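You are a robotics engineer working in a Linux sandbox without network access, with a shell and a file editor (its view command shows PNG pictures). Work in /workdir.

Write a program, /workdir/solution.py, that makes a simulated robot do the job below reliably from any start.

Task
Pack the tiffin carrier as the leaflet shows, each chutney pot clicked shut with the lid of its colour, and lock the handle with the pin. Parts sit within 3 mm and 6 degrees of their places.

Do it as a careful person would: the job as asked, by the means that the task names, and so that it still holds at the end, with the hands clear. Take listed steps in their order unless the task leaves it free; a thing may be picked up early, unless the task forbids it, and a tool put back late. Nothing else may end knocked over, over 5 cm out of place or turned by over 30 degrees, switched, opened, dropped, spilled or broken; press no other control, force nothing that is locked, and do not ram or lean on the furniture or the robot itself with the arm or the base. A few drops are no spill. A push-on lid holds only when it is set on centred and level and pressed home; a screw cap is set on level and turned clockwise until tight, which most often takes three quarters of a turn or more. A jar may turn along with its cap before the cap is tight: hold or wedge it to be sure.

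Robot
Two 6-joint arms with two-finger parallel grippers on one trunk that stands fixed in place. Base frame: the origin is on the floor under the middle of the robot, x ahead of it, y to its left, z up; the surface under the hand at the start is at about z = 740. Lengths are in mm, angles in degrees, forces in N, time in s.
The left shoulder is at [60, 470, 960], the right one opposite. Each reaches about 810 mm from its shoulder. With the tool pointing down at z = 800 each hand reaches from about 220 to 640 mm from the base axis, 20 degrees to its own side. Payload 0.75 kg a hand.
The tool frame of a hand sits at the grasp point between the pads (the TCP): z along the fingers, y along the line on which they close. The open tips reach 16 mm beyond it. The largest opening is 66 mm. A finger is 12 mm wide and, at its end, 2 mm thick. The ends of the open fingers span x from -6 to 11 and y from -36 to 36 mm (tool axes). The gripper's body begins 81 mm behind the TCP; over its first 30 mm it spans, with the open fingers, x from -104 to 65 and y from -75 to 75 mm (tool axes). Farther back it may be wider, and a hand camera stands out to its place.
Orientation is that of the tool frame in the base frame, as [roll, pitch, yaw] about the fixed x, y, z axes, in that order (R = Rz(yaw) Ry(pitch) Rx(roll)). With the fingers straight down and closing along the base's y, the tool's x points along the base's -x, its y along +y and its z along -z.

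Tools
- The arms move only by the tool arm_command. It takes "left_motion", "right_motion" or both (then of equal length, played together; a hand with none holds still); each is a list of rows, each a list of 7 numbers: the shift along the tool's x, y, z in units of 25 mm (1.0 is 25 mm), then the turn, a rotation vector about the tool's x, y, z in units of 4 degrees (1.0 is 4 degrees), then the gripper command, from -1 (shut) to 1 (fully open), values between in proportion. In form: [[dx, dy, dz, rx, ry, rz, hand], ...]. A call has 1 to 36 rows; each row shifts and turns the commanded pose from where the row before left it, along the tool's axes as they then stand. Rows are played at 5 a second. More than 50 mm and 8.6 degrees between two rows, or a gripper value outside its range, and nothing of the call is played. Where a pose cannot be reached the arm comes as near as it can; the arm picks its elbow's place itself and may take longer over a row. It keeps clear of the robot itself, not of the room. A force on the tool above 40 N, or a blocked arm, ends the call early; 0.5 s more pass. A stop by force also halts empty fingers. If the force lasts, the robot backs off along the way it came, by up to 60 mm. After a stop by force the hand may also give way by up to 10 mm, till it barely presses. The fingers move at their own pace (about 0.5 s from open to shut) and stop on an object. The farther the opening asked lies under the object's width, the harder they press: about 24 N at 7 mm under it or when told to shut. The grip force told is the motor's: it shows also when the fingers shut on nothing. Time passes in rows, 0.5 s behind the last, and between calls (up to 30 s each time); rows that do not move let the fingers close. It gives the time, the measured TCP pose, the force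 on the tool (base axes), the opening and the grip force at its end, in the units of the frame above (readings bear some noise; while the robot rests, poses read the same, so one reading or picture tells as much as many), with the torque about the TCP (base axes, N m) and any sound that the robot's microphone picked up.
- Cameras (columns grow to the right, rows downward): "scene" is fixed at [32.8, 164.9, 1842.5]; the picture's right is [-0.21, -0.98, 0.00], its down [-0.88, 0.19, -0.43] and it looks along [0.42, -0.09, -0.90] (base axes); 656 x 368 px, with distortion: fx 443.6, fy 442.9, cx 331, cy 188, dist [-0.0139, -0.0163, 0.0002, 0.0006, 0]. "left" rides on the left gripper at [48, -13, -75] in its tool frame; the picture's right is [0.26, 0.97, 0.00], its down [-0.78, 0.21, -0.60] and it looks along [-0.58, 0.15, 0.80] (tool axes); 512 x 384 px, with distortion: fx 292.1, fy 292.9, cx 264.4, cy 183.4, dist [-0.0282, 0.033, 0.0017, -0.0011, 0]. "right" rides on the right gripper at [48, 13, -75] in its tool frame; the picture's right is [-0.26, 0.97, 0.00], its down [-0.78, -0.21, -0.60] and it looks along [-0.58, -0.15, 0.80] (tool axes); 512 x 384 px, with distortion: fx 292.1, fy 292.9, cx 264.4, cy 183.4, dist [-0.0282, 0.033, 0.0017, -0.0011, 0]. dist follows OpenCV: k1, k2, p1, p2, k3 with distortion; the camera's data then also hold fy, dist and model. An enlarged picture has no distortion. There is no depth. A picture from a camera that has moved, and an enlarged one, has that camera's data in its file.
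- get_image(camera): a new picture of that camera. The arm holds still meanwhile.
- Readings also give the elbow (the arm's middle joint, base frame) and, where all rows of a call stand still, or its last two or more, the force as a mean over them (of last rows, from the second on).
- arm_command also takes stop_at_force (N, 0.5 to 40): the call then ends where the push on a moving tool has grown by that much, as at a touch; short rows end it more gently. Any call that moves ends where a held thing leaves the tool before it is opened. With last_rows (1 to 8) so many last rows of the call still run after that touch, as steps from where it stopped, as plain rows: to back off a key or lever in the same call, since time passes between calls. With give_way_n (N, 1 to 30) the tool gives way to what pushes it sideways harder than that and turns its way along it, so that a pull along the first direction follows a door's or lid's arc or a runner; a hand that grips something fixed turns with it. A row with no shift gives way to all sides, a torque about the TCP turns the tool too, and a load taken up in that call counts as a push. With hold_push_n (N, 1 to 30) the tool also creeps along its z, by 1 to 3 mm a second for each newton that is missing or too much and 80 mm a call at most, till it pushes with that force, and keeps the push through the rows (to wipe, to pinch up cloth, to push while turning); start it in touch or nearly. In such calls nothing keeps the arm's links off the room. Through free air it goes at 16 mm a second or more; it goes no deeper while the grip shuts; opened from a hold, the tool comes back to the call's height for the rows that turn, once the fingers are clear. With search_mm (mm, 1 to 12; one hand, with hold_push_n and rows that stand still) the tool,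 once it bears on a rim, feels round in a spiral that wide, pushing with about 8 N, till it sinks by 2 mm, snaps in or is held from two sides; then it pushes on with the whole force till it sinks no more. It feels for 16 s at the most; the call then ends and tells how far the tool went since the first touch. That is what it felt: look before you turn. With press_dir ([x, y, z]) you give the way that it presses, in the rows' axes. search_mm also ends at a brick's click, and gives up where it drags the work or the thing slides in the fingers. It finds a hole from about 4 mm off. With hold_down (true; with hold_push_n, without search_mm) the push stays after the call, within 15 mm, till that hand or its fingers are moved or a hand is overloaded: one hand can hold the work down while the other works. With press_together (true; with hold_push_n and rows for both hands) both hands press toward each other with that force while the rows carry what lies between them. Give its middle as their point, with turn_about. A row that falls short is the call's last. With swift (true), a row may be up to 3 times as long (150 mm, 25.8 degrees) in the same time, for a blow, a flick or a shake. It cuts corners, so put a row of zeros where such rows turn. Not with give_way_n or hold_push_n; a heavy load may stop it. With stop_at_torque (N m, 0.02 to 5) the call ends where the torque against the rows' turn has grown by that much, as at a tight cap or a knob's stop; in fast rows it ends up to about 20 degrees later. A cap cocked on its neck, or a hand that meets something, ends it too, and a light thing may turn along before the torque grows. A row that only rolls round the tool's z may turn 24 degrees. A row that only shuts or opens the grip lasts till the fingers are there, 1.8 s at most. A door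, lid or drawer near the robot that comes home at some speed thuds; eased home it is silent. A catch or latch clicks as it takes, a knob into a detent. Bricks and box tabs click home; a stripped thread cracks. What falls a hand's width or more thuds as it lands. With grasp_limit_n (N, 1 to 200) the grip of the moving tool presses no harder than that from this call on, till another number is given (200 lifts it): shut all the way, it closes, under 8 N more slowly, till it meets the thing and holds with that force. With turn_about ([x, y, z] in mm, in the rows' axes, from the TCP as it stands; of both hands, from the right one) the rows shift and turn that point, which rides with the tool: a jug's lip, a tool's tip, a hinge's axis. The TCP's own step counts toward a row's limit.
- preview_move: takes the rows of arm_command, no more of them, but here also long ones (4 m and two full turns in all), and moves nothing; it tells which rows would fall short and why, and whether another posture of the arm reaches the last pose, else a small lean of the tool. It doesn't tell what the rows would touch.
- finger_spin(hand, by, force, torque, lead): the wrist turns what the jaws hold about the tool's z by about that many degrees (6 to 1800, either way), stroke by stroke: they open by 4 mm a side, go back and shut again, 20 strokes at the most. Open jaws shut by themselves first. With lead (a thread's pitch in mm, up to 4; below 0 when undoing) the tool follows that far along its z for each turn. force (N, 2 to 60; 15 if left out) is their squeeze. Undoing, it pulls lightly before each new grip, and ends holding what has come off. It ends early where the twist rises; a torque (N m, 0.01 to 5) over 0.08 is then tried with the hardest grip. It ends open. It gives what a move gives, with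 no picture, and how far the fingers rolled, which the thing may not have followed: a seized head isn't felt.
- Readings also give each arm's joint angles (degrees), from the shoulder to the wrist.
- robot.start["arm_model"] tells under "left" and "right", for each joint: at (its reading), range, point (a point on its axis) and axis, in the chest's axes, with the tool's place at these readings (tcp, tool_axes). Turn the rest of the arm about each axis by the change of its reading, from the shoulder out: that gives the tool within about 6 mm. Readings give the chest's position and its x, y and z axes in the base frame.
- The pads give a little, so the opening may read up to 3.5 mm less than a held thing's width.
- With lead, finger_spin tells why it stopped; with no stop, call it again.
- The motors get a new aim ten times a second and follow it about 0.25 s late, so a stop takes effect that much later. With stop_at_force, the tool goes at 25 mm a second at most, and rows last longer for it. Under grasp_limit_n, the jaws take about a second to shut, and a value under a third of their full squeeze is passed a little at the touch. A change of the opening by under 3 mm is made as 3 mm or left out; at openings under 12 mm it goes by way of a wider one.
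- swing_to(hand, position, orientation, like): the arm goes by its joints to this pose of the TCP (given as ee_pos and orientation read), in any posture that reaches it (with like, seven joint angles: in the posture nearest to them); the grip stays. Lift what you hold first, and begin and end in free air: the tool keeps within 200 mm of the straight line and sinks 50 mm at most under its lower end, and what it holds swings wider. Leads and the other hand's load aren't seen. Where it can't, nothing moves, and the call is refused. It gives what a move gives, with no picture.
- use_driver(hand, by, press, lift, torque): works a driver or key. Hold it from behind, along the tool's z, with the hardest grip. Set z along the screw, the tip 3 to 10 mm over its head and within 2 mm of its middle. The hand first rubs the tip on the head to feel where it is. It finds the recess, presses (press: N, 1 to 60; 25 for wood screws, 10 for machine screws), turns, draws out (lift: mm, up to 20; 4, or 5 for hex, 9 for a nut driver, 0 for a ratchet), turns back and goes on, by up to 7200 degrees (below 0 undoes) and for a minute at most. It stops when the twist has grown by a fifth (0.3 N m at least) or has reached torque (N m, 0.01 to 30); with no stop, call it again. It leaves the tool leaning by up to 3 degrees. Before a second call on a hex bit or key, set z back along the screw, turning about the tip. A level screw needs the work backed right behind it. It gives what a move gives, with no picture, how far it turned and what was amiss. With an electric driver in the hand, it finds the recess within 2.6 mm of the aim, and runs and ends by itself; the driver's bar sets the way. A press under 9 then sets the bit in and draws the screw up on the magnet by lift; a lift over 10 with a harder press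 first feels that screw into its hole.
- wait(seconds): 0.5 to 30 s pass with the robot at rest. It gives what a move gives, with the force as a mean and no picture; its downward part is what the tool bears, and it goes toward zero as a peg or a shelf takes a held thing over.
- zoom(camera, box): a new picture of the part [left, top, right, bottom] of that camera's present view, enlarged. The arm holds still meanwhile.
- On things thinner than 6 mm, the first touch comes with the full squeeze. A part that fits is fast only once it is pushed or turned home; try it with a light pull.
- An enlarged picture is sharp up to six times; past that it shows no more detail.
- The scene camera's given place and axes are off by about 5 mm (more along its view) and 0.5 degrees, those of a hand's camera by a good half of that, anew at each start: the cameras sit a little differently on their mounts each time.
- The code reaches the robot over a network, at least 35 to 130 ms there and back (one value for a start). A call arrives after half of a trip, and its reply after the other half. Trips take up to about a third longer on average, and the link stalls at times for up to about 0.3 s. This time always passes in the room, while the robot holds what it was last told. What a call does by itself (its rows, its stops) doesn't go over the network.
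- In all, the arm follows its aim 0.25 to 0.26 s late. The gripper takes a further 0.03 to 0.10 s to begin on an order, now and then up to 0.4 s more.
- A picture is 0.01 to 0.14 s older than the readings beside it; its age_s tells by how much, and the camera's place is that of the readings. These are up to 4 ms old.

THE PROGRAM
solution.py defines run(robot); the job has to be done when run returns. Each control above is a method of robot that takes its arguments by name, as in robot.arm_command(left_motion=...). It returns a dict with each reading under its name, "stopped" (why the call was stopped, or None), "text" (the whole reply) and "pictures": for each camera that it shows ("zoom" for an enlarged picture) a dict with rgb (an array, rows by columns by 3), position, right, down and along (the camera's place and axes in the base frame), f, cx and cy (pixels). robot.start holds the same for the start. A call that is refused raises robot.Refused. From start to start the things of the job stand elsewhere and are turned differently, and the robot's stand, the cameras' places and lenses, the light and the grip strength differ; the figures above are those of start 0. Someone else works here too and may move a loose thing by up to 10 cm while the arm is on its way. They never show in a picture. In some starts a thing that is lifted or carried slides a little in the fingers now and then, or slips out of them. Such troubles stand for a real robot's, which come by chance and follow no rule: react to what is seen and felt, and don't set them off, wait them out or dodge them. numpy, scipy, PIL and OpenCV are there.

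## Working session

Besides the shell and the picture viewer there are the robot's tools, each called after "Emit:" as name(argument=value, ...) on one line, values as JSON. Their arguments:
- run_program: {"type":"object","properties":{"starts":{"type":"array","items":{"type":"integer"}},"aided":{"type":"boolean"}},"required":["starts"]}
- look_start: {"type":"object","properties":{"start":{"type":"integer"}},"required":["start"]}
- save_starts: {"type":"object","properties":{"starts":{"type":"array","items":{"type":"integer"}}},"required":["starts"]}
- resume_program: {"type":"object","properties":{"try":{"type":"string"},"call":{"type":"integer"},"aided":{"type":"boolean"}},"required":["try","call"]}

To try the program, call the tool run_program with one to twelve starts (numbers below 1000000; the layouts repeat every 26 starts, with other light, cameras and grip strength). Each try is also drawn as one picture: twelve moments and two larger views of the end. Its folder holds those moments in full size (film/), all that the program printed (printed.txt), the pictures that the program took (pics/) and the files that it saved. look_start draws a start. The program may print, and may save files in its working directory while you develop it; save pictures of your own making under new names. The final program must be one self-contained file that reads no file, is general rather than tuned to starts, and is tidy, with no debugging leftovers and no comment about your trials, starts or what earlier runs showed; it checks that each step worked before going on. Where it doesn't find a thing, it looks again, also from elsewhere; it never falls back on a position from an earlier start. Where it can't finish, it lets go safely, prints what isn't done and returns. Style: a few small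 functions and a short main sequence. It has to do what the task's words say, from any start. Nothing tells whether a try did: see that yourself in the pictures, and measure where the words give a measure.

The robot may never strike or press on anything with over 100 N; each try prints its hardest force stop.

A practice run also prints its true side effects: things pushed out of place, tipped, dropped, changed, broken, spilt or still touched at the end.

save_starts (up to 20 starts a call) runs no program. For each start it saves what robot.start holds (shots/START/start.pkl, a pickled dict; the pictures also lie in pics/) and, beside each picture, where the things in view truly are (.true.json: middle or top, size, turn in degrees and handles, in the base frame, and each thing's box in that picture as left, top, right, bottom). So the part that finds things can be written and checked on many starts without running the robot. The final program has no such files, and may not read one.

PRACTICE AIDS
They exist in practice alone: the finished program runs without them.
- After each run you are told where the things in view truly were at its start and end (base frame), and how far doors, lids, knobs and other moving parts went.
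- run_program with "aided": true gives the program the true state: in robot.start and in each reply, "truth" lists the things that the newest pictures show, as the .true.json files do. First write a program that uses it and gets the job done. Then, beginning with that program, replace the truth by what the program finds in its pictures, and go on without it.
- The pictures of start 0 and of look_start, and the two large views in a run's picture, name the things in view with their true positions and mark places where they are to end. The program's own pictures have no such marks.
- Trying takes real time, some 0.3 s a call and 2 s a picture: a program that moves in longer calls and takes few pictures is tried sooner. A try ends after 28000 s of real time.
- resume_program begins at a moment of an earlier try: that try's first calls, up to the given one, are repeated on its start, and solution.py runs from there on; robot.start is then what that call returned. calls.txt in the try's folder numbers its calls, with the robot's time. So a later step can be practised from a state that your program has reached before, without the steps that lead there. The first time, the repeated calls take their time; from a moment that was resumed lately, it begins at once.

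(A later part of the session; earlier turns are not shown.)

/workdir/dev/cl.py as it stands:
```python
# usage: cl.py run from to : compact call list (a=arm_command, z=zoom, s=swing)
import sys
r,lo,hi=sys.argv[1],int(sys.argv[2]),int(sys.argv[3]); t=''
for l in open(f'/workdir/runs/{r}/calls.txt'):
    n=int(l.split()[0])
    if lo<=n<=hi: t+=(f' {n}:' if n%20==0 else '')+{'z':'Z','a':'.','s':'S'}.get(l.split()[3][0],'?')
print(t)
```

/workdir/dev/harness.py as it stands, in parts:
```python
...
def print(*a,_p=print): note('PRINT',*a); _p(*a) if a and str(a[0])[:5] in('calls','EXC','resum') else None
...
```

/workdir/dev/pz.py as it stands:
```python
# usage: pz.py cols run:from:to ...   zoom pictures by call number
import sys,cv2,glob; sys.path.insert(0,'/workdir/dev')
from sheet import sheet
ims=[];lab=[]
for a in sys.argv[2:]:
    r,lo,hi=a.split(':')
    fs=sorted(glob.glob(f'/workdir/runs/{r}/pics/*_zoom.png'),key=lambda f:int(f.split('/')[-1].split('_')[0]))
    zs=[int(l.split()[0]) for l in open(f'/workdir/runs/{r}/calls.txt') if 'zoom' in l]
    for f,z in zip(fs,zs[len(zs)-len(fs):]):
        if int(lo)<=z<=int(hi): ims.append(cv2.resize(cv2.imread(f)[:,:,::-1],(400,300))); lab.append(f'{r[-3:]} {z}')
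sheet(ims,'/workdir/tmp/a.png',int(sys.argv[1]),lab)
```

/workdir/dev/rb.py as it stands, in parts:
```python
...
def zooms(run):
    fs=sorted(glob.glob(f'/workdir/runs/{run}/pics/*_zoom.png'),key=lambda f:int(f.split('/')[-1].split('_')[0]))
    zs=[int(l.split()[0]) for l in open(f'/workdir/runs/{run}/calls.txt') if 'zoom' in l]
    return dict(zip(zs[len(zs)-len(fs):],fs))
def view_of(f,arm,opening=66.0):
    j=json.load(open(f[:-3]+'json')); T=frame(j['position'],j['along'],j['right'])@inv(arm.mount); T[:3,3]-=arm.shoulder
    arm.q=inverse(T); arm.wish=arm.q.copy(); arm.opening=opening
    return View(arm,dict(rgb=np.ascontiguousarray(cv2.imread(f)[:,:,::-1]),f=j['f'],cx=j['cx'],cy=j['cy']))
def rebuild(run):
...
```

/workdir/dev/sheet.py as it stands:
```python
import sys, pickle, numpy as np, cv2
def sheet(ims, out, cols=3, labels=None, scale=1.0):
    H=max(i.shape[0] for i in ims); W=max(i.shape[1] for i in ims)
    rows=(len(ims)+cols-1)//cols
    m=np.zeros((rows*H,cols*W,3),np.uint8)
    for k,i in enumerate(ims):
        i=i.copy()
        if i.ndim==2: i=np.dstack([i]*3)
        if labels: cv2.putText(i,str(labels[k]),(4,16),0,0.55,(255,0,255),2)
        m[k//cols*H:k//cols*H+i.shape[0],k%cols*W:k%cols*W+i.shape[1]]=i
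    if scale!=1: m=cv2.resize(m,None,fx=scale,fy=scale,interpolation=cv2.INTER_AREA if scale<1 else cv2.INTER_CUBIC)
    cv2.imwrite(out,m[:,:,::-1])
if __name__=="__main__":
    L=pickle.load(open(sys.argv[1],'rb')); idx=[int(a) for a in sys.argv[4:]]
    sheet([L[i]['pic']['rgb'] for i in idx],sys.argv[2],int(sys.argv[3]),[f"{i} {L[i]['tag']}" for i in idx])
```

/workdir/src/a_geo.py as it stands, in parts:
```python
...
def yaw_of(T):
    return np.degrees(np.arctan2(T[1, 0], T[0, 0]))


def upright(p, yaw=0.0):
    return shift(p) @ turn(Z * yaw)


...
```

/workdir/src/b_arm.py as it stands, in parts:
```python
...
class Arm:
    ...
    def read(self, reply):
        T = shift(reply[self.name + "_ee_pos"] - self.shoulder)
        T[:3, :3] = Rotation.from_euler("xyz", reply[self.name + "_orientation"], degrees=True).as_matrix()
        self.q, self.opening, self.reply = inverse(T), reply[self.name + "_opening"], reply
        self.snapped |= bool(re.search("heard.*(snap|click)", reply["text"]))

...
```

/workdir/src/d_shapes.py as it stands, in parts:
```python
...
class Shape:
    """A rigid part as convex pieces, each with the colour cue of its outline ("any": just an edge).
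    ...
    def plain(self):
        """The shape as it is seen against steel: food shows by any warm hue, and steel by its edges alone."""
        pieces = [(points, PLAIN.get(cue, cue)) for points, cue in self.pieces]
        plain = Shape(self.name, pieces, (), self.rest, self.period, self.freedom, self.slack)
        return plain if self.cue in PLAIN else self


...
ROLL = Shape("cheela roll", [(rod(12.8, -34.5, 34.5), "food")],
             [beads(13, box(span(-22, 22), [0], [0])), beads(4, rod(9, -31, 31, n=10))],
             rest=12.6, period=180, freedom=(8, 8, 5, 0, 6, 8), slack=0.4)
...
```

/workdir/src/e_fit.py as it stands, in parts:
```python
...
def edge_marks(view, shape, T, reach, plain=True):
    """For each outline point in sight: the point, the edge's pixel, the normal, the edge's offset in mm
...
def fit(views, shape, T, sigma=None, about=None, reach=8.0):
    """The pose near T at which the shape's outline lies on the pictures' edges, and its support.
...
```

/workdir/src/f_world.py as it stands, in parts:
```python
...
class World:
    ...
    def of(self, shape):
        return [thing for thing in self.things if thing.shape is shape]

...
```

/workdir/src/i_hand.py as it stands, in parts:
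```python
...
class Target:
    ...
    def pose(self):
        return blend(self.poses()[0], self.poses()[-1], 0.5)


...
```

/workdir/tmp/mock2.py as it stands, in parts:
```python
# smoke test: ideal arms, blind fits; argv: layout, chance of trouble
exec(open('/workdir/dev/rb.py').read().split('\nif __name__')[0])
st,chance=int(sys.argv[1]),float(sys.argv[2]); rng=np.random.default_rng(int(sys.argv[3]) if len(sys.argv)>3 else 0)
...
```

View /workdir/tmp/a.png

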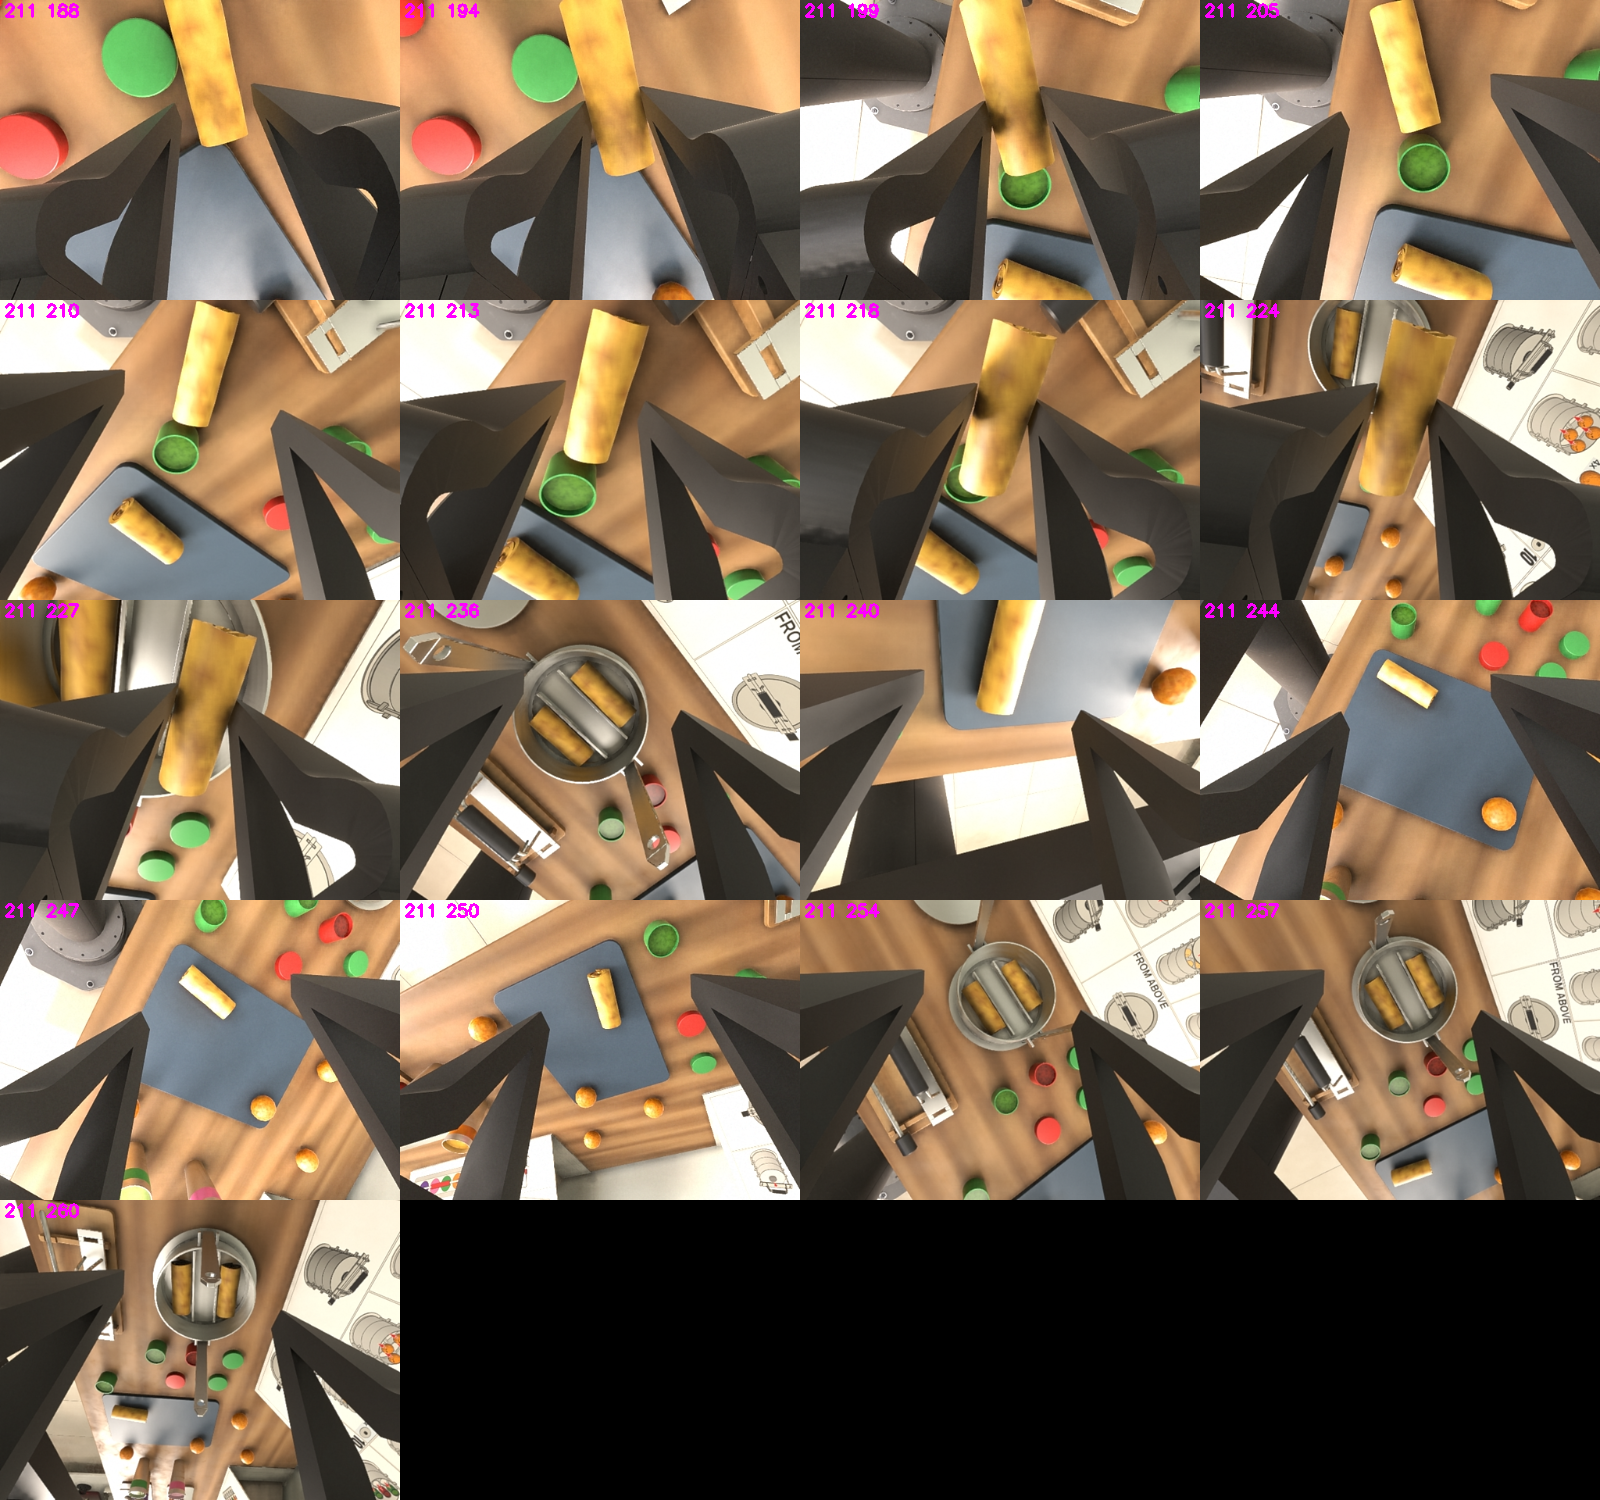

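```bash
cd /workdir; cat src/e_fit.py src/c_view.py
```

```text
# ---------------------------------------------------------------- finding and fitting

def outline(view, points, T):
    """Points along a convex piece's outline in a view, with their pixels and outward normals."""
    uv = view.project(carry(T, points))
    k = cv2.convexHull(uv.astype(np.float32), returnPoints=False)[:, 0]
    k = np.r_[k, k[0]]
    sides = np.diff(uv[k], axis=0)
    run = np.r_[0, np.cumsum(np.linalg.norm(sides, axis=1))]
    n = int(np.clip(run[-1] / 4, 12, 100))
    at = (np.arange(n) + 0.5) * run[-1] / n
    P = np.column_stack([np.interp(at, run, points[k, axis]) for axis in range(3)])
    along = unit(sides[np.minimum(np.searchsorted(run, at, "right"), len(sides)) - 1])
    return P, view.project(carry(T, P)), np.column_stack([along[:, 1], -along[:, 0]])


def edge_profiles(view, points, cue, T, s, wide):
    """Across a convex piece's outline, at these offsets: how strong an edge is, and how like the piece's own."""
    P, uv, normal = outline(view, points, T)
    at = lambda d: view.sample(uv[:, None] + normal[:, None] * (s + d)[:, None])
    (within, clear_within), (beyond, clear_beyond) = at(-wide), at(wide)
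    if cue == "any":
        likely = np.linalg.norm(np.log(within + 20) - np.log(beyond + 20), axis=2) / 0.3
    else:
        likely = (likeness(within, cue) - likeness(beyond, cue)) / 0.7
    return P, uv, normal, np.linalg.norm(at(0.5)[0] - at(-0.5)[0], axis=2), likely * clear_within * clear_beyond


def ridge_profiles(view, points, width, T, s):
    """The same across a bright level strip of this width, such as the top of a steel rim."""
    ahead = unit(np.gradient(points, axis=0))
    uv, on, beside = (view.project(carry(T, points + d)) for d in (0, ahead, np.cross(Z, ahead) * width / 2))
    normal = unit(on - uv)[:, ::-1] * [1, -1]
    half = np.maximum(abs(np.sum((beside - uv) * normal, 1, keepdims=True)), 1.0)
    samples = [view.sample(uv[:, None] + normal[:, None] * (s + side * (half + d))[..., None]) for d in (-0.8, 0.8) for side in (1, -1)]
    white = np.log([np.minimum(colours[..., 1], colours[..., 2]) + 20 for colours, _ in samples])
    strength = np.sqrt(np.maximum(white[:2] - white[2:], 0).prod(0))
    return points, uv, normal, strength, strength / 0.1 * samples[2][1] * samples[3][1]


def edge_marks(view, shape, T, reach, plain=True):
    """For each outline point in sight: the point, the edge's pixel, the normal, the edge's offset in mm
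    and whether there is a likely edge within reach at all. Pieces without a colour cue count if plain."""
    mm = view.pixel(carry(T, shape.middle))
    far = max(reach / mm, 1.5)
    step = max(0.5, far / 24)
    s = np.arange(-round(far / step), round(far / step) + 1) * step
    marks = [np.zeros((0, 9))]
    for points, cue in [piece for piece in shape.pieces if plain or piece[1] != "any"]:
        if isinstance(cue, str):
            P, uv, normal, strength, likely = edge_profiles(view, points, cue, T, s, 1.5 if cue == "any" else max(2, 0.5 / mm))
        else:
            P, uv, normal, strength, likely = ridge_profiles(view, points, cue, T, s)
        likely = np.clip(likely, 0, 1)
        k = np.argmax((np.sqrt(strength) * likely * np.exp(-(s / far) ** 2))[:, 1:-1], 1) + 1
        rows = np.arange(len(k))
        low, peak, high = (strength[rows, k + d] for d in (-1, 0, 1))
        offset = s[k] + step * np.clip((low - high) / np.minimum(2 * (low - 2 * peak + high), -1e-3), -1, 1)
        found = likely[rows, k] > 0.3
        marks.append(np.column_stack([P, uv + normal * offset[:, None], normal, offset * mm, found])[view.sample(uv)[1]])
    return np.vstack(marks)


def mark_misses(view, T, marks):
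    """By how many pixels the outline at pose T misses these edge marks."""
    return np.sum((view.project(carry(T, marks[:, :3])) - marks[:, 3:5]) * marks[:, 5:7], axis=1)


def nudge(T, x, about):
    return about @ shift(x[:3]) @ turn(x[3:]) @ inv(about) @ T


def views_of(views, shape, T, most=8):
    """Those views that show this place best."""
    point = carry(T, shape.middle)
    seen = [view for view in views if view.sample(view.project(point[None]))[1][0]]
    return sorted(seen, key=lambda view: view.pixel(point) / unit(view.eye - point)[2] ** 2)[:most]


def support(views, shape, T):
    """The share of the outline in sight that has an edge right on it; 0 if too little is in sight."""
    hits = []
    for view in views:
        near = 2 * shape.slack + max(0.25, 0.7 * view.pixel(carry(T, shape.middle)))
        marks = edge_marks(view, shape, T, min(2.0, 2 * near), shape.cue == "any")
        hits += list(marks[:, 8] * (abs(marks[:, 7]) < near))
    return np.mean(hits) if len(hits) >= 15 else 0.0


def fit(views, shape, T, sigma=None, about=None, reach=8.0):
    """The pose near T at which the shape's outline lies on the pictures' edges, and its support.

    sigma tells how free the pose is along and about the axes of the frame about (by default the part's own).
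    """
    sigma = shape.freedom if sigma is None else np.array(sigma, float)
    about = T if about is None else about
    x = np.zeros(6)
    for reach in np.geomspace(reach, 1.0, 6) if views else ():
        now = nudge(T, x, about)
        seen = [(view, view.pixel(carry(now, shape.middle)), edge_marks(view, shape, now, reach, reach <= 2.2)) for view in views]
        seen = [(view, mm, marks[marks[:, 8] > 0]) for view, mm, marks in seen]

        def misses(x):
            moved = nudge(T, x, about)
            return np.concatenate([mark_misses(view, moved, marks) * mm / np.hypot(shape.slack, 0.4 * mm)
                                   for view, mm, marks in seen])

        x = solve(misses, x, sigma, [1.5 * reach] * 2, trust=0.3 * reach)
    return nudge(T, x, about), support(views, shape, nudge(T, x, about))


def plan_view(views, cue, xs, ys, z, steep=8, doubt=1e-3):
    """The mean likeness of each point of a level grid over the views, the steep ones counting most."""
    grid = np.dstack([*np.meshgrid(xs, ys, indexing="ij"), np.full((len(xs), len(ys)), z)]).astype(np.float32)
    total, weight = np.zeros((2,) + grid.shape[:2], np.float32)
    for view in views:
        colours, clear = view.sample(view.project(grid))
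        w = clear * unit(view.eye - grid)[..., 2] ** steep
        total += w * likeness(colours, cue)
        weight += w
    return total / np.maximum(weight, doubt)


def stencil(shape, yaw, step):
    """A filter that answers to the shape's outline from above: plus just inside it, minus just outside."""
    cue, half = shape.cue, int((np.linalg.norm(shape.corners[:, :2], axis=1).max() + 8) / step)
    cover = np.zeros((16 * half + 8,) * 2, np.uint8)
    for points, _ in shape.pieces:
        if abs(points[:, 2].mean() - shape.pieces[0][0][:, 2].mean()) < 15:
            flat = carry(turn(Z * yaw), points)[:, 1::-1] * 8 / step + 8 * half + 4
            cv2.fillConvexPoly(cover, cv2.convexHull(flat.astype(np.int32)), 255)
    cover = cv2.resize(cover.astype(np.float32), (2 * half + 1,) * 2, interpolation=cv2.INTER_AREA)
    kernel = cv2.GaussianBlur(cover, (0, 0), 1.0 / step) - cv2.GaussianBlur(cover, (0, 0), 4.0 / step)
    return 2 * kernel / abs(kernel).sum()


def find(views, shape, low, high, count, z=None):
    """Up to count fitted poses of the shape between these corners of the table, each with its support."""
    step, z, fine, shape = 2.0, TABLE + ON_STAND.get(shape, shape.rest) if z is None else z, shape, shape.rough
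    xs, ys = (np.arange(a - shape.size, b + shape.size, step) for a, b in zip(low, high))
    image = plan_view(views, shape.cue, xs, ys, z + shape.pieces[0][0][:, 2].mean())
    best, yaws = np.zeros((2,) + image.shape, np.float32)
    for yaw in np.arange(0, max(shape.period, 1), 150 / shape.size):
        answer = cv2.filter2D(image, -1, stencil(shape, yaw, step), borderType=cv2.BORDER_REPLICATE)
        yaws[answer > best], best = yaw, np.maximum(best, answer)
    found = []
    for _ in range(count):
        i, j = np.unravel_index(best.argmax(), best.shape)
        T = upright([xs[i], ys[j], z], yaws[i, j])
        for model in dict.fromkeys([shape, fine]):
            T, share = fit(views_of(views, shape, T), model, T, reach=6.0)
        found.append((T, share))
        cv2.circle(best, (int(j), int(i)), int(0.8 * shape.size / step), 0.0, -1)
    return sorted(found, key=lambda pair: -pair[1])



# ---------------------------------------------------------------- pictures

WOOD = np.array([0.29, 0.38])


def finger_corners(opening):
    """The corners of each finger's hull, in the tool's frame."""
    rings = [(16.5, -4.5, 8.5, 0, 2), (-29, -22, 23, 4, 22), (-47, -28, 28, 7, 27), (-57, -22, 22, 8, 27)]
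    return [np.array([[x, side * (opening / 2 + y), z] for z, x0, x1, y0, y1 in rings for x in (x0, x1) for y in (y0, y1)])
            for side in (1, -1)]


class View:
    """A picture of a hand camera, with the arm's readings at that moment."""

    def __init__(self, arm, picture):
        self.arm, self.q, self.rgb = arm, arm.q.copy(), picture["rgb"]
        self.f, self.centre = picture["f"], np.array([picture["cx"], picture["cy"]])
        self.smooth = cv2.GaussianBlur(self.rgb.astype(np.float32), (0, 0), 0.7) * arm.tint
        self.clear = np.ones(self.rgb.shape[:2], np.float32)
        self.place()
        for corners in finger_corners(arm.opening):
            self.cover(carry(arm.tool(), corners), 1.5)

    def place(self):
        """Works out where the camera was, by the arm's present calibration."""
        self.pose = self.arm.tool(self.q) @ self.arm.lens()
        self.eye, self.focal = self.pose[:3, 3], self.f * (1 + self.arm.calibration[17])

    def project(self, points):
        P = (points - self.eye) @ self.pose[:3, :3]
        return self.centre + self.focal * P[..., :2] / np.maximum(P[..., 2:], 3.0)

    def pixel(self, point):
        """The size of a pixel at this point."""
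        return max((point - self.eye) @ self.pose[:3, 2], 3.0) / self.focal

    def shadow(self, points, margin):
        """1 in the part of the picture that a convex body takes up, 0 elsewhere."""
        pad = margin * np.vstack([np.eye(3), -np.eye(3)])
        hull = cv2.convexHull(self.project((points[:, None] + pad).reshape(-1, 3)).astype(np.int32))
        return cv2.fillConvexPoly(np.zeros_like(self.clear), hull, 1.0)

    def cover(self, points, margin):
        self.clear = self.clear * (1 - self.shadow(points, margin))

    def through(self, points):
        """The view through an opening with these corners."""
        view = copy.copy(self)
        view.clear = self.clear * self.shadow(points, 0.0)
        return view

    def sample(self, uv):
        """Colours at these pixels, and whether each is in the picture and not hidden."""
        flat = uv.reshape(-1, uv.shape[-2], 2).astype(np.float32)
        colours, clear = (cv2.remap(image, flat, None, cv2.INTER_LINEAR) for image in (self.smooth, self.clear))
        return colours.reshape(uv.shape[:-1] + (3,)), clear.reshape(uv.shape[:-1]) > 0.99


def balance_colours(arm, views):
    """Takes the colour cast out of this arm's pictures, by the hue of the wooden table."""
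    hues = -np.diff(np.log(np.vstack([view.smooth[::6, ::6].reshape(-1, 3) for view in views]) + 4))
    red, blue = np.median(hues[hues.sum(1) > 0.4], axis=0) - WOOD
    for colours in [arm.tint] + [view.smooth for view in views]:
        colours *= np.exp([-red, 0, blue])


def match_features(views):
    """Pairs of like features in two views: both views' numbers and both normalised image points."""
    sift = cv2.SIFT_create(900, contrastThreshold=0.015, enable_precise_upscale=True)
    found, pairs = [], []
    for view in views:
        mask = cv2.erode(view.clear, np.ones((15, 15))).astype(np.uint8)
        keys, marks = sift.detectAndCompute(cv2.cvtColor(view.rgb, cv2.COLOR_RGB2GRAY), mask)
        if len(keys) > 5:
            rays = (np.array([key.pt for key in keys]) - view.centre) / view.f
            found.append((views.index(view), rays, np.sqrt(marks / marks.sum(1, keepdims=True))))
    for (i, rays_i, marks_i), (j, rays_j, marks_j) in itertools.combinations(found, 2):
        cost = 1 - marks_i @ marks_j.T
        best, two = cost.argmin(1), np.partition(cost, 1, axis=1)
        good = (two[:, 0] < 0.55 * two[:, 1]) & (cost.argmin(0)[best] == np.arange(len(best)))
        if good.sum() >= 5:
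            pairs.append(np.column_stack([np.tile([i, j], (good.sum(), 1)), rays_i[good], rays_j[best[good]]]))
    return np.vstack(pairs)


def feature_rays(views, pairs):
    """For both ends of each pair: the camera's rotation, its place and the ray to the feature."""
    poses, zooms = np.array([view.pose for view in views]), np.array([view.focal / view.f for view in views])
    for end in (0, 1):
        k = pairs[:, end].astype(int)
        rays = np.column_stack([pairs[:, 2 + 2 * end:4 + 2 * end] / zooms[k, None], np.ones(len(k))])
        yield poses[k, :3, :3], poses[k, :3, 3], np.einsum("nij,nj->ni", poses[k, :3, :3], rays)


def epipolar_misses(views, pairs):
    """By how many pixels the two rays of each pair miss each other."""
    (Ra, pa, a), (Rb, pb, b) = feature_rays(views, pairs)
    na, nb = np.cross(pb - pa, a), np.cross(pb - pa, b)
    slopes = np.hstack([np.einsum("nji,nj->ni", Rb, na)[:, :2], np.einsum("nji,nj->ni", Ra, nb)[:, :2]])
    return views[0].f * np.sum(na * b, 1) / np.linalg.norm(slopes, axis=1)


def calibrate(arms, views, misses, scales, more=()):
    """Fits both arms' calibrations, and more unknowns of these sigmas, so that misses(unknowns) vanish."""
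    def residuals(x):
        for arm, c in zip(arms, x[:36].reshape(2, 18)):
            arm.calibration = c.copy()
        for view in views:
            view.place()
        return misses(x[36:])

    start = np.concatenate([arm.calibration for arm in arms] + [np.zeros(len(more))])
    x = solve(residuals, start, np.r_[Arm.SIGMA, Arm.SIGMA, more], scales)
    residuals(x)
    return x[36:]
```

```bash
cd /workdir; cat > tmp/t4.py <<'E'
__name__='x'
exec(open('/workdir/dev/rb.py').read())
np.set_printoptions(precision=1,suppress=True)
r='040_start211'
w=rebuild(r); Zs=zooms(r); arm=w.packer
th=min(w.of(ROLL),key=lambda t:np.linalg.norm(t.pose[:2,3]-[358,-109])); print(th.pose[:3,3],yaw_of(th.pose))
EDGE=Shape('r',[(ROLL.pieces[0][0],'any')],slack=0.4)
for k in (103,106,240,264,288,312,336,360,384):
    if k not in Zs: continue
    v=view_of(Zs[k],arm)
    level=upright(th.pose[:3,3],yaw_of(th.pose))
    for nm,sh in (('food',ROLL),('warm',ROLL.plain()),('any',EDGE)):
        P,s=fit([v],sh,th.pose,np.minimum(ROLL.freedom,[6,6,1.5,0,2,5]),level,reach=6.0)
        print(k,nm,(P-th.pose)[:3,3],round(yaw_of(P),1),round(s,2),len(edge_marks(v,sh,P,1.0)),end=' | ')
    print()
E
time python3 tmp/t4.py; python3 dev/pz.py 4 040_start211:100:140
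```

```text
[ 361.  -104.9  761.6] 170.01542942844134
106 food [ 0.4  0.3 -0. ] 169.7 0.51 86 | 106 warm [ 0.2  0.3 -0. ] 169.7 0.49 86 | 106 any [ 0.   0.3 -0.1] 169.9 1.0 87 | 
240 food [ 0.  -0.1 -0. ] 169.8 0.52 80 | 240 warm [-0.1 -0.1 -0. ] 169.9 0.51 80 | 240 any [ 0.4 -0.1  0.5] 170.1 1.0 80 | 
264 food [ 0.  -0.5 -0. ] 169.7 0.52 82 | 264 warm [-0.1 -0.5  0. ] 169.8 0.5 82 | 264 any [ 0.3 -0.4  0.6] 169.9 1.0 81 | 
288 food [-0.4 -0.7  0. ] 169.8 0.52 82 | 288 warm [-0.6 -0.6  0. ] 169.8 0.5 82 | 288 any [-0.1 -0.6  0.5] 169.9 1.0 80 | 
312 food [-0.3 -0.5 -0. ] 169.8 0.52 80 | 312 warm [-0.4 -0.5  0. ] 169.9 0.5 80 | 312 any [-0.  -0.5  0.5] 170.0 1.0 80 | 
336 food [ 0.  -0.2 -0. ] 169.7 0.52 82 | 336 warm [-0.1 -0.1  0. ] 169.7 0.5 82 | 336 any [ 0.3 -0.1  0.7] 169.9 1.0 81 | 
360 food [-0.1 -0.2 -0. ] 169.8 0.52 82 | 360 warm [-0.2 -0.2  0. ] 169.8 0.5 82 | 360 any [ 0.2 -0.2  0.5] 169.9 1.0 82 | 
384 food [ 0.2 -0.1 -0. ] 169.8 0.52 82 | 384 warm [ 0.1 -0.1 -0. ] 169.8 0.51 82 | 384 any [ 0.5 -0.1  0.3] 169.9 1.0 82 | 
real	0m35.599s
user	0m34.908s
sys	0m0.844s
```

```bash
cd /workdir; for s in 222 228 217; do echo == $s; python3 dev/cl.py 040_start$s 66 1300; done
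```

```text
== 222
Z.Z..S.Z..Z... 80:.Z.S.Z.Z............ 100:..Z..Z..S.Z..Z....Z. 120:.S.Z.....Z..S..Z..Z. 140:......Z.S.Z..Z...... 160:..Z..S.Z..Z....Z.S.Z 180:.....Z..S.Z...Z..... 200:.Z.S.Z..Z.........Z. 220:.S.Z...Z....Z..S.Z.. 240:...Z...S.Z..Z....Z.. 260:S.Z..Z..........Z..S 280:.Z..Z....Z.S.Z.Z.... 300:......Z..Z.S.Z..Z... 320:....Z..Z..Z...Z..Z.. 340:Z..S.Z..Z.....Z..S.Z 360:.....Z..S.Z...Z..... 380:Z..S.Z.Z...........Z 400:..S.Z..Z.....Z.S.Z.. 420:...Z..S.Z...Z......Z 440:..S.Z..Z............ 460:..Z.S.Z....Z....Z.S. 480:Z..Z.......Z...S.Z.. 500:.Z.....Z..S.Z.....Z. 520:.S.Z..Z.....Z..S.Z.Z 540:..............Z...S. 560:.........Z..S.Z..Z.. 580:..Z..S.Z.....Z..S.Z. 600:.Z....Z..S.Z.Z...... 620:.Z...S.............. 640:Z..S.Z..Z....Z.S.Z.. 660:...Z..S.Z...Z.....Z. 680:.S.Z.Z.........Z..S. 700:.........Z.S.Z..Z... 720:..Z.S.Z.Z..........Z 740:..Z.S.Z..Z.......Z.S 760:.Z.Z................ 780:.........S.Z......Z. 800:.Z..Z..Z..Z..Z..S.Z. 820:...Z.....Z.S.Z.Z.... 840:......Z..Z.S.Z...Z.. 860:........Z..Z.S.Z...Z 880:.......Z..S.Z.Z..... 900:...Z..S.Z...Z....Z.. 920:S.Z.....Z..S.Z...Z.. 940:...Z.S.Z.Z.......Z.. 960:S.Z..Z....Z..S.Z.... 980:.Z..S.Z..Z....Z..S.Z 1000:.Z.......Z.S.Z..Z... 1020:..Z..Z..Z..Z..Z..Z.S 1040:.Z..Z......S.....Z.. 1060:Z..Z..Z..Z..Z..Z...S 1080:.Z...Z....Z..S.Z.... 1100:.Z..S.Z...Z......Z.S 1120:.Z.Z.........Z.S.Z.. 1140:..Z.....Z.S.Z.Z..... 1160:..Z..Z.S.Z...Z....Z. 1180:S.Z.Z............... 1200:.................Z.. 1220:..Z.S.Z....Z....Z.ZZ 1240:.ZZ.S..Z............ 1260:...................Z 1280:.
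== 228
Z.Z..S.Z..Z..Z 80:..Z..Z..Z..Z.S.Z..Z. 100:...Z.S.Z.Z.......... 120:..Z..Z.S.Z...Z...... 140:Z..S.Z.....Z.S.Z..Z. 160:...Z..S.Z..Z........ 180:Z..S.Z..Z....Z..S.Z. 200:....Z..S.Z....Z..... 220:.Z..S.Z..Z.........Z 240:..S.Z..Z....Z..S.Z.. 260:...Z..S.Z..Z....Z..S 280:.Z..Z.........Z.S.Z. 300:.Z....Z.S.Z.Z....... 320:...Z..Z.S.Z...Z..... 340:.Z..Z..Z...Z..Z..Z.. 360:S.Z...Z....Z..S.Z... 380:..Z..S.Z...Z......Z. 400:.S.Z.Z........Z.S.Z. 420:..Z....Z.S.Z..Z..... 440:.........Z...S.Z.... 460:.Z......Z....S.Z.... 480:.Z..S.Z..Z....Z.S.Z. 500:.Z.......Z.S.Z...Z.. 520:..Z..S.Z.Z.......... 540:Z...S.............Z. 560:..S.Z....Z.....Z..S. 580:Z.....Z..S.Z..Z..... 600:Z.S.Z.Z..........Z.. 620:S................... 640:..Z..S.Z...Z....Z.S. 660:Z.....Z..S.Z...Z.... 680:Z..S.Z.Z.........Z.. 700:S..............Z.S.Z 720:...Z....Z.S.Z.Z..... 740:.......Z..Z.S.Z..... 760:Z....Z..S.Z.Z....... 780:Z..S.Z.....Z....Z.S. 800:Z.....Z..S.Z....Z... 820:.Z.S.Z.Z.......Z..S. 840:Z...Z....Z..S.Z..... 860:Z..S.Z..Z....Z..S.Z. 880:Z..........Z..S.Z... 900:Z.......Z..S.Z.....Z 920:..S.Z...Z.....Z..S.Z 940:.Z.......Z.S.Z...Z.. 960:..Z.S.Z.Z.........Z. 980:.Z.S.Z..Z....Z.S.Z.Z 1000:...........Z.....Z.S 1020:.Z..Z....Z.ZZ.S..... 1040:Z................... 1060:.........Z.
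== 217
Z.Z..S.Z..Z... 80:.Z.S.Z.Z............ 100:.Z..Z..S.Z..Z....Z.S 120:.Z.....Z..S.Z..Z.... 140:..Z..S.Z..Z........Z 160:..S.Z..Z.....Z..S.Z. 180:....Z..S.Z...Z...... 200:Z..S.Z..Z........... 220:Z..S.Z...Z.....Z.S.Z 240:.....Z..S.Z..Z...... 260:Z..Z..Z...Z..Z..Z.S. 280:Z..Z....Z..S.Z..Z... 300:.....Z.S.Z..Z....Z.S 320:.Z.Z.........Z..Z.S. 340:Z..Z....Z..S.Z.Z.... 360:...Z..S.Z..Z.......Z 380:..S.Z.....Z..S.Z..Z. 400:....Z.S.Z..Z........ 420:..Z..S.Z...Z......Z. 440:S.Z..Z..........Z..S 460:.Z..Z....Z..S.Z..... 480:Z..S.Z..Z.....Z.S.Z. 500:Z........Z..S....... 520:.........Z..S.Z..Z.. 540:..Z..S.Z.....Z..S.Z. 560:.Z......Z..S.Z.Z.... 580:.......Z...S........ 600:............Z.S.Z..Z 620:......Z..S.Z.Z...... 640:.....Z..S........... 660:......Z.S.Z..Z....Z. 680:S.Z.Z............Z.. 700:Z.S.Z...Z........Z.. 720:Z.S.Z..Z.....Z..S.Z. 740:Z...........Z..S.Z.. 760:Z....Z.S.Z.....Z..S. 780:Z..Z....Z.S.Z.Z..... 800:..Z..S.Z..Z....Z..S. 820:Z.....Z..S.Z..Z..... 840:Z.S.Z.Z..........Z.. 860:.S.Z...Z....Z..S.Z.. 880:...Z..S.Z..Z.....Z.S 900:.Z.Z.......Z.S.Z...Z 920:....Z.S..Z.Z........ 940:...Z..Z.S.Z...Z....Z 960:.S.Z.Z.............. 980:...Z...Z.S.Z...Z.... 1000:Z.ZZ.S......Z....... 1020:.................... 1040:....Z..Z.S.Z...Z.... 1060:.....Z..
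```

```bash
cd /workdir; python3 dev/pz.py 5 040_start222:308:322 040_start222:736:800 040_start228:328:346 040_start217:246:264 040_start222:1010:1024
```

```text
(no output)
```

View /workdir/tmp/a.png

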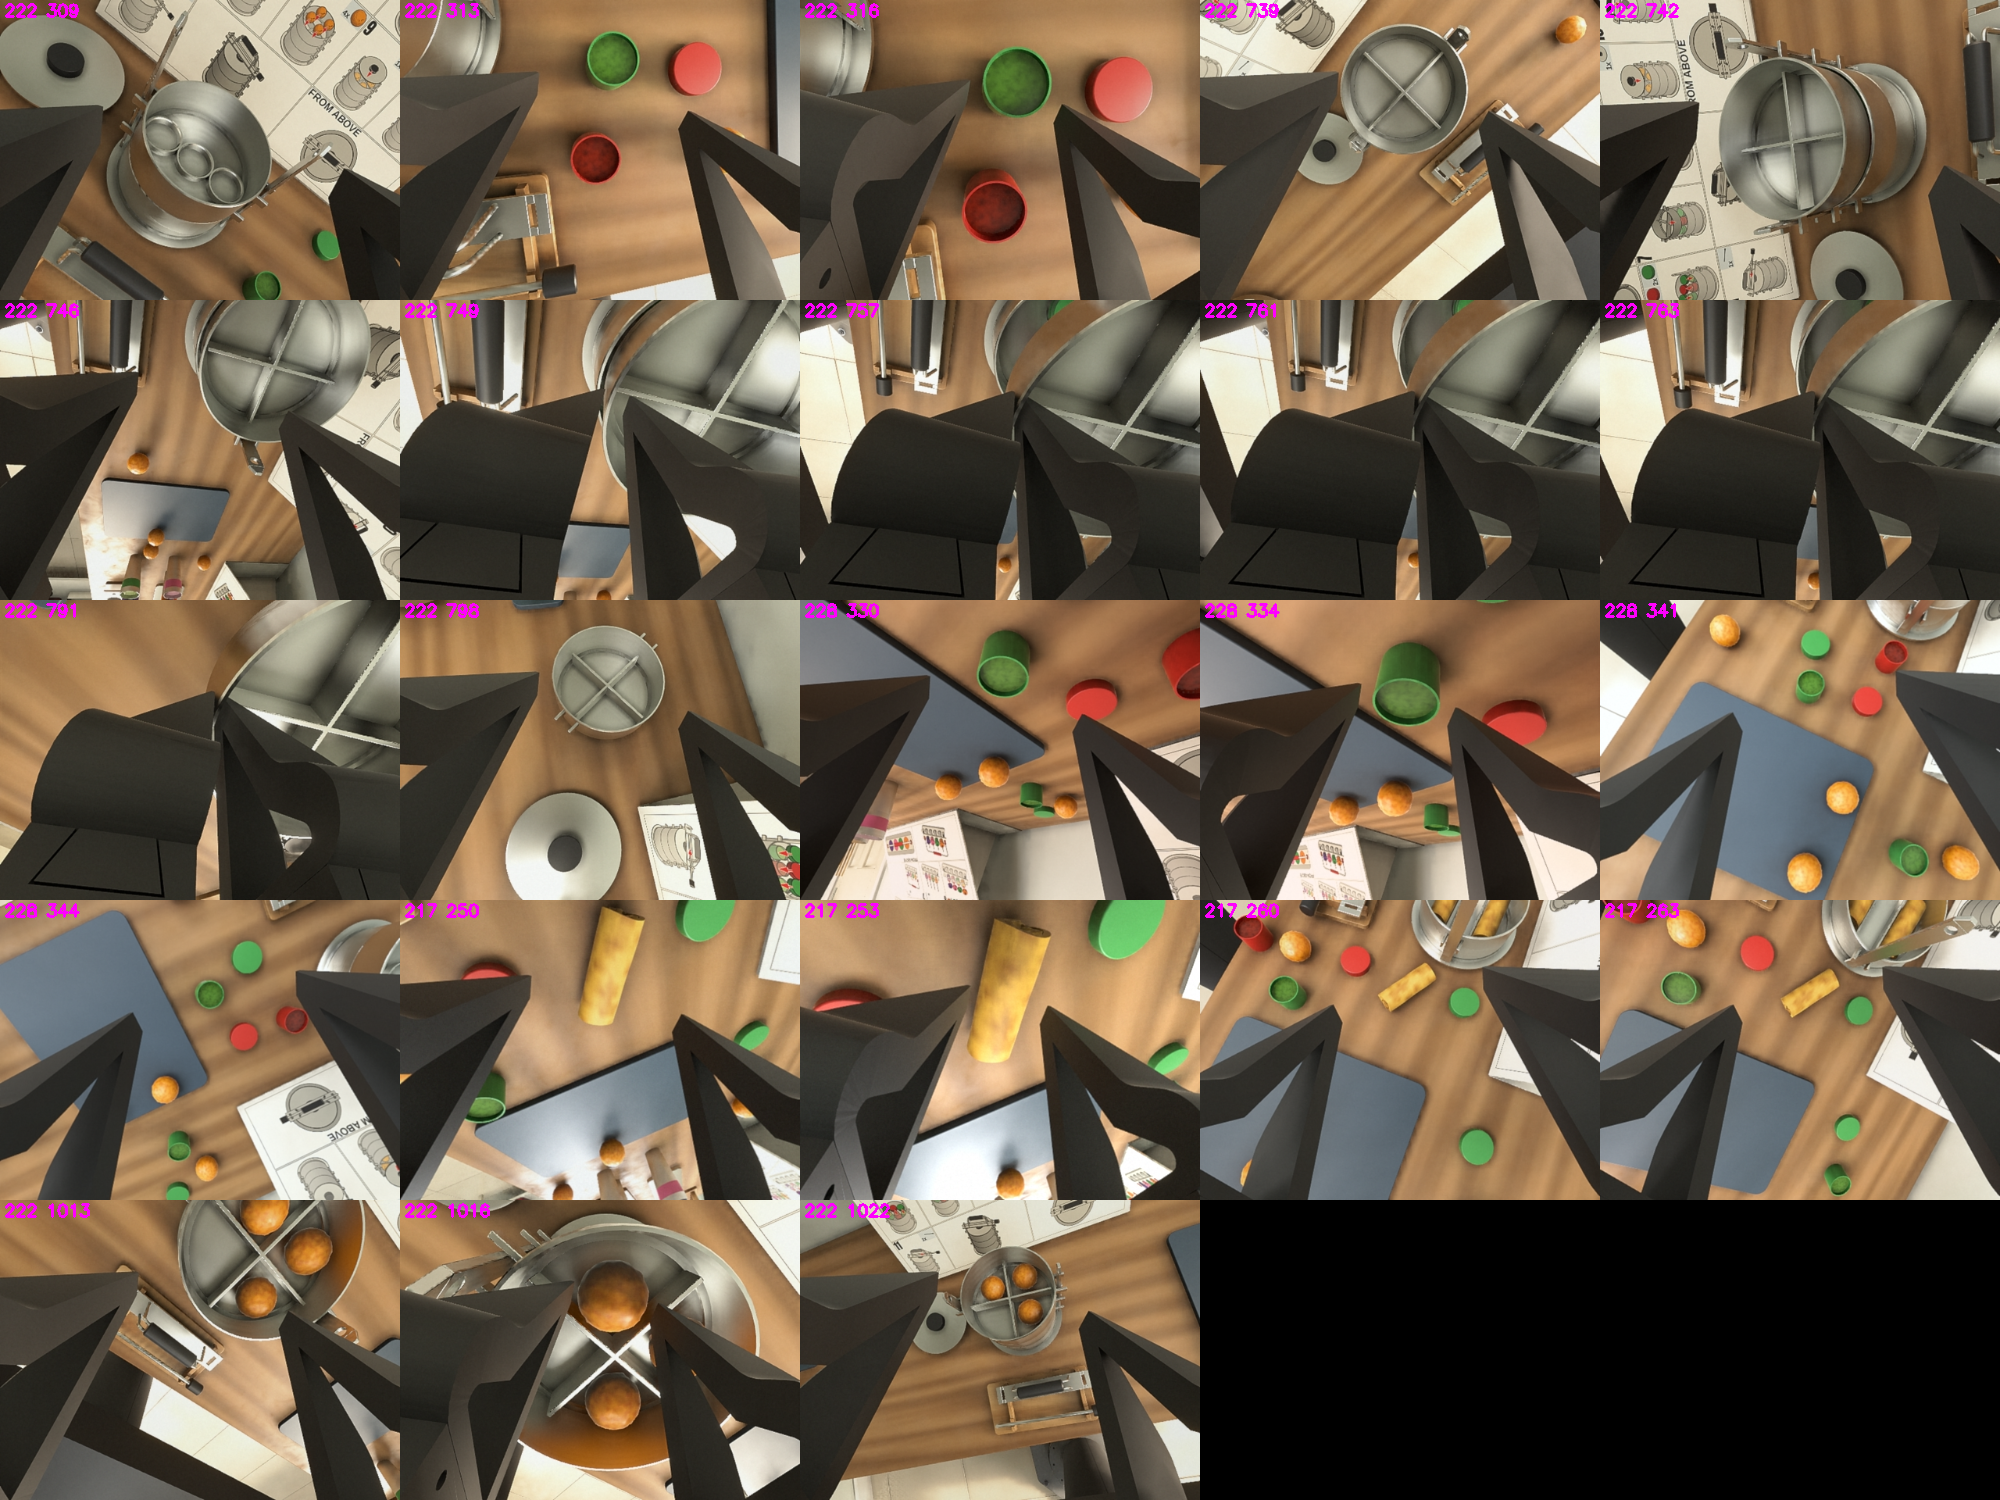

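```bash
cd /workdir; f(){ sed -n $2,$3p runs/040_start$1/calls.txt | awk '{printf "%s:%.1f%s ", $1,$2-p,substr($4,1,1); p=$2} END{print ""}'; }; f 222 312 325; f 228 329 342; f 217 249 261; python3 dev/pz.py 4 040_start222:138:146 040_start222:200:220 040_start222:258:278;  grep -n "roll" runs/040_start222/printed.txt
```

```text
312:935.1a 313:0.0z 314:6.0a 315:5.0a 316:0.0z 317:5.8a 318:1.8a 319:1.9a 320:8.0a 321:1.7a 322:4.5a 323:1.0a 324:0.1z 325:2.3a 
329:976.3a 330:0.1z 331:5.9a 332:5.0a 333:5.0a 334:0.2z 335:5.6a 336:1.9a 337:2.2a 338:6.7a 339:4.6a 340:1.0a 341:0.2z 342:3.1a 
249:742.9a 250:0.1z 251:6.0a 252:5.0a 253:0.0z 254:5.6a 255:1.9a 256:2.2a 257:7.1a 258:5.1a 259:1.0a 260:0.0z 261:2.4a 
```

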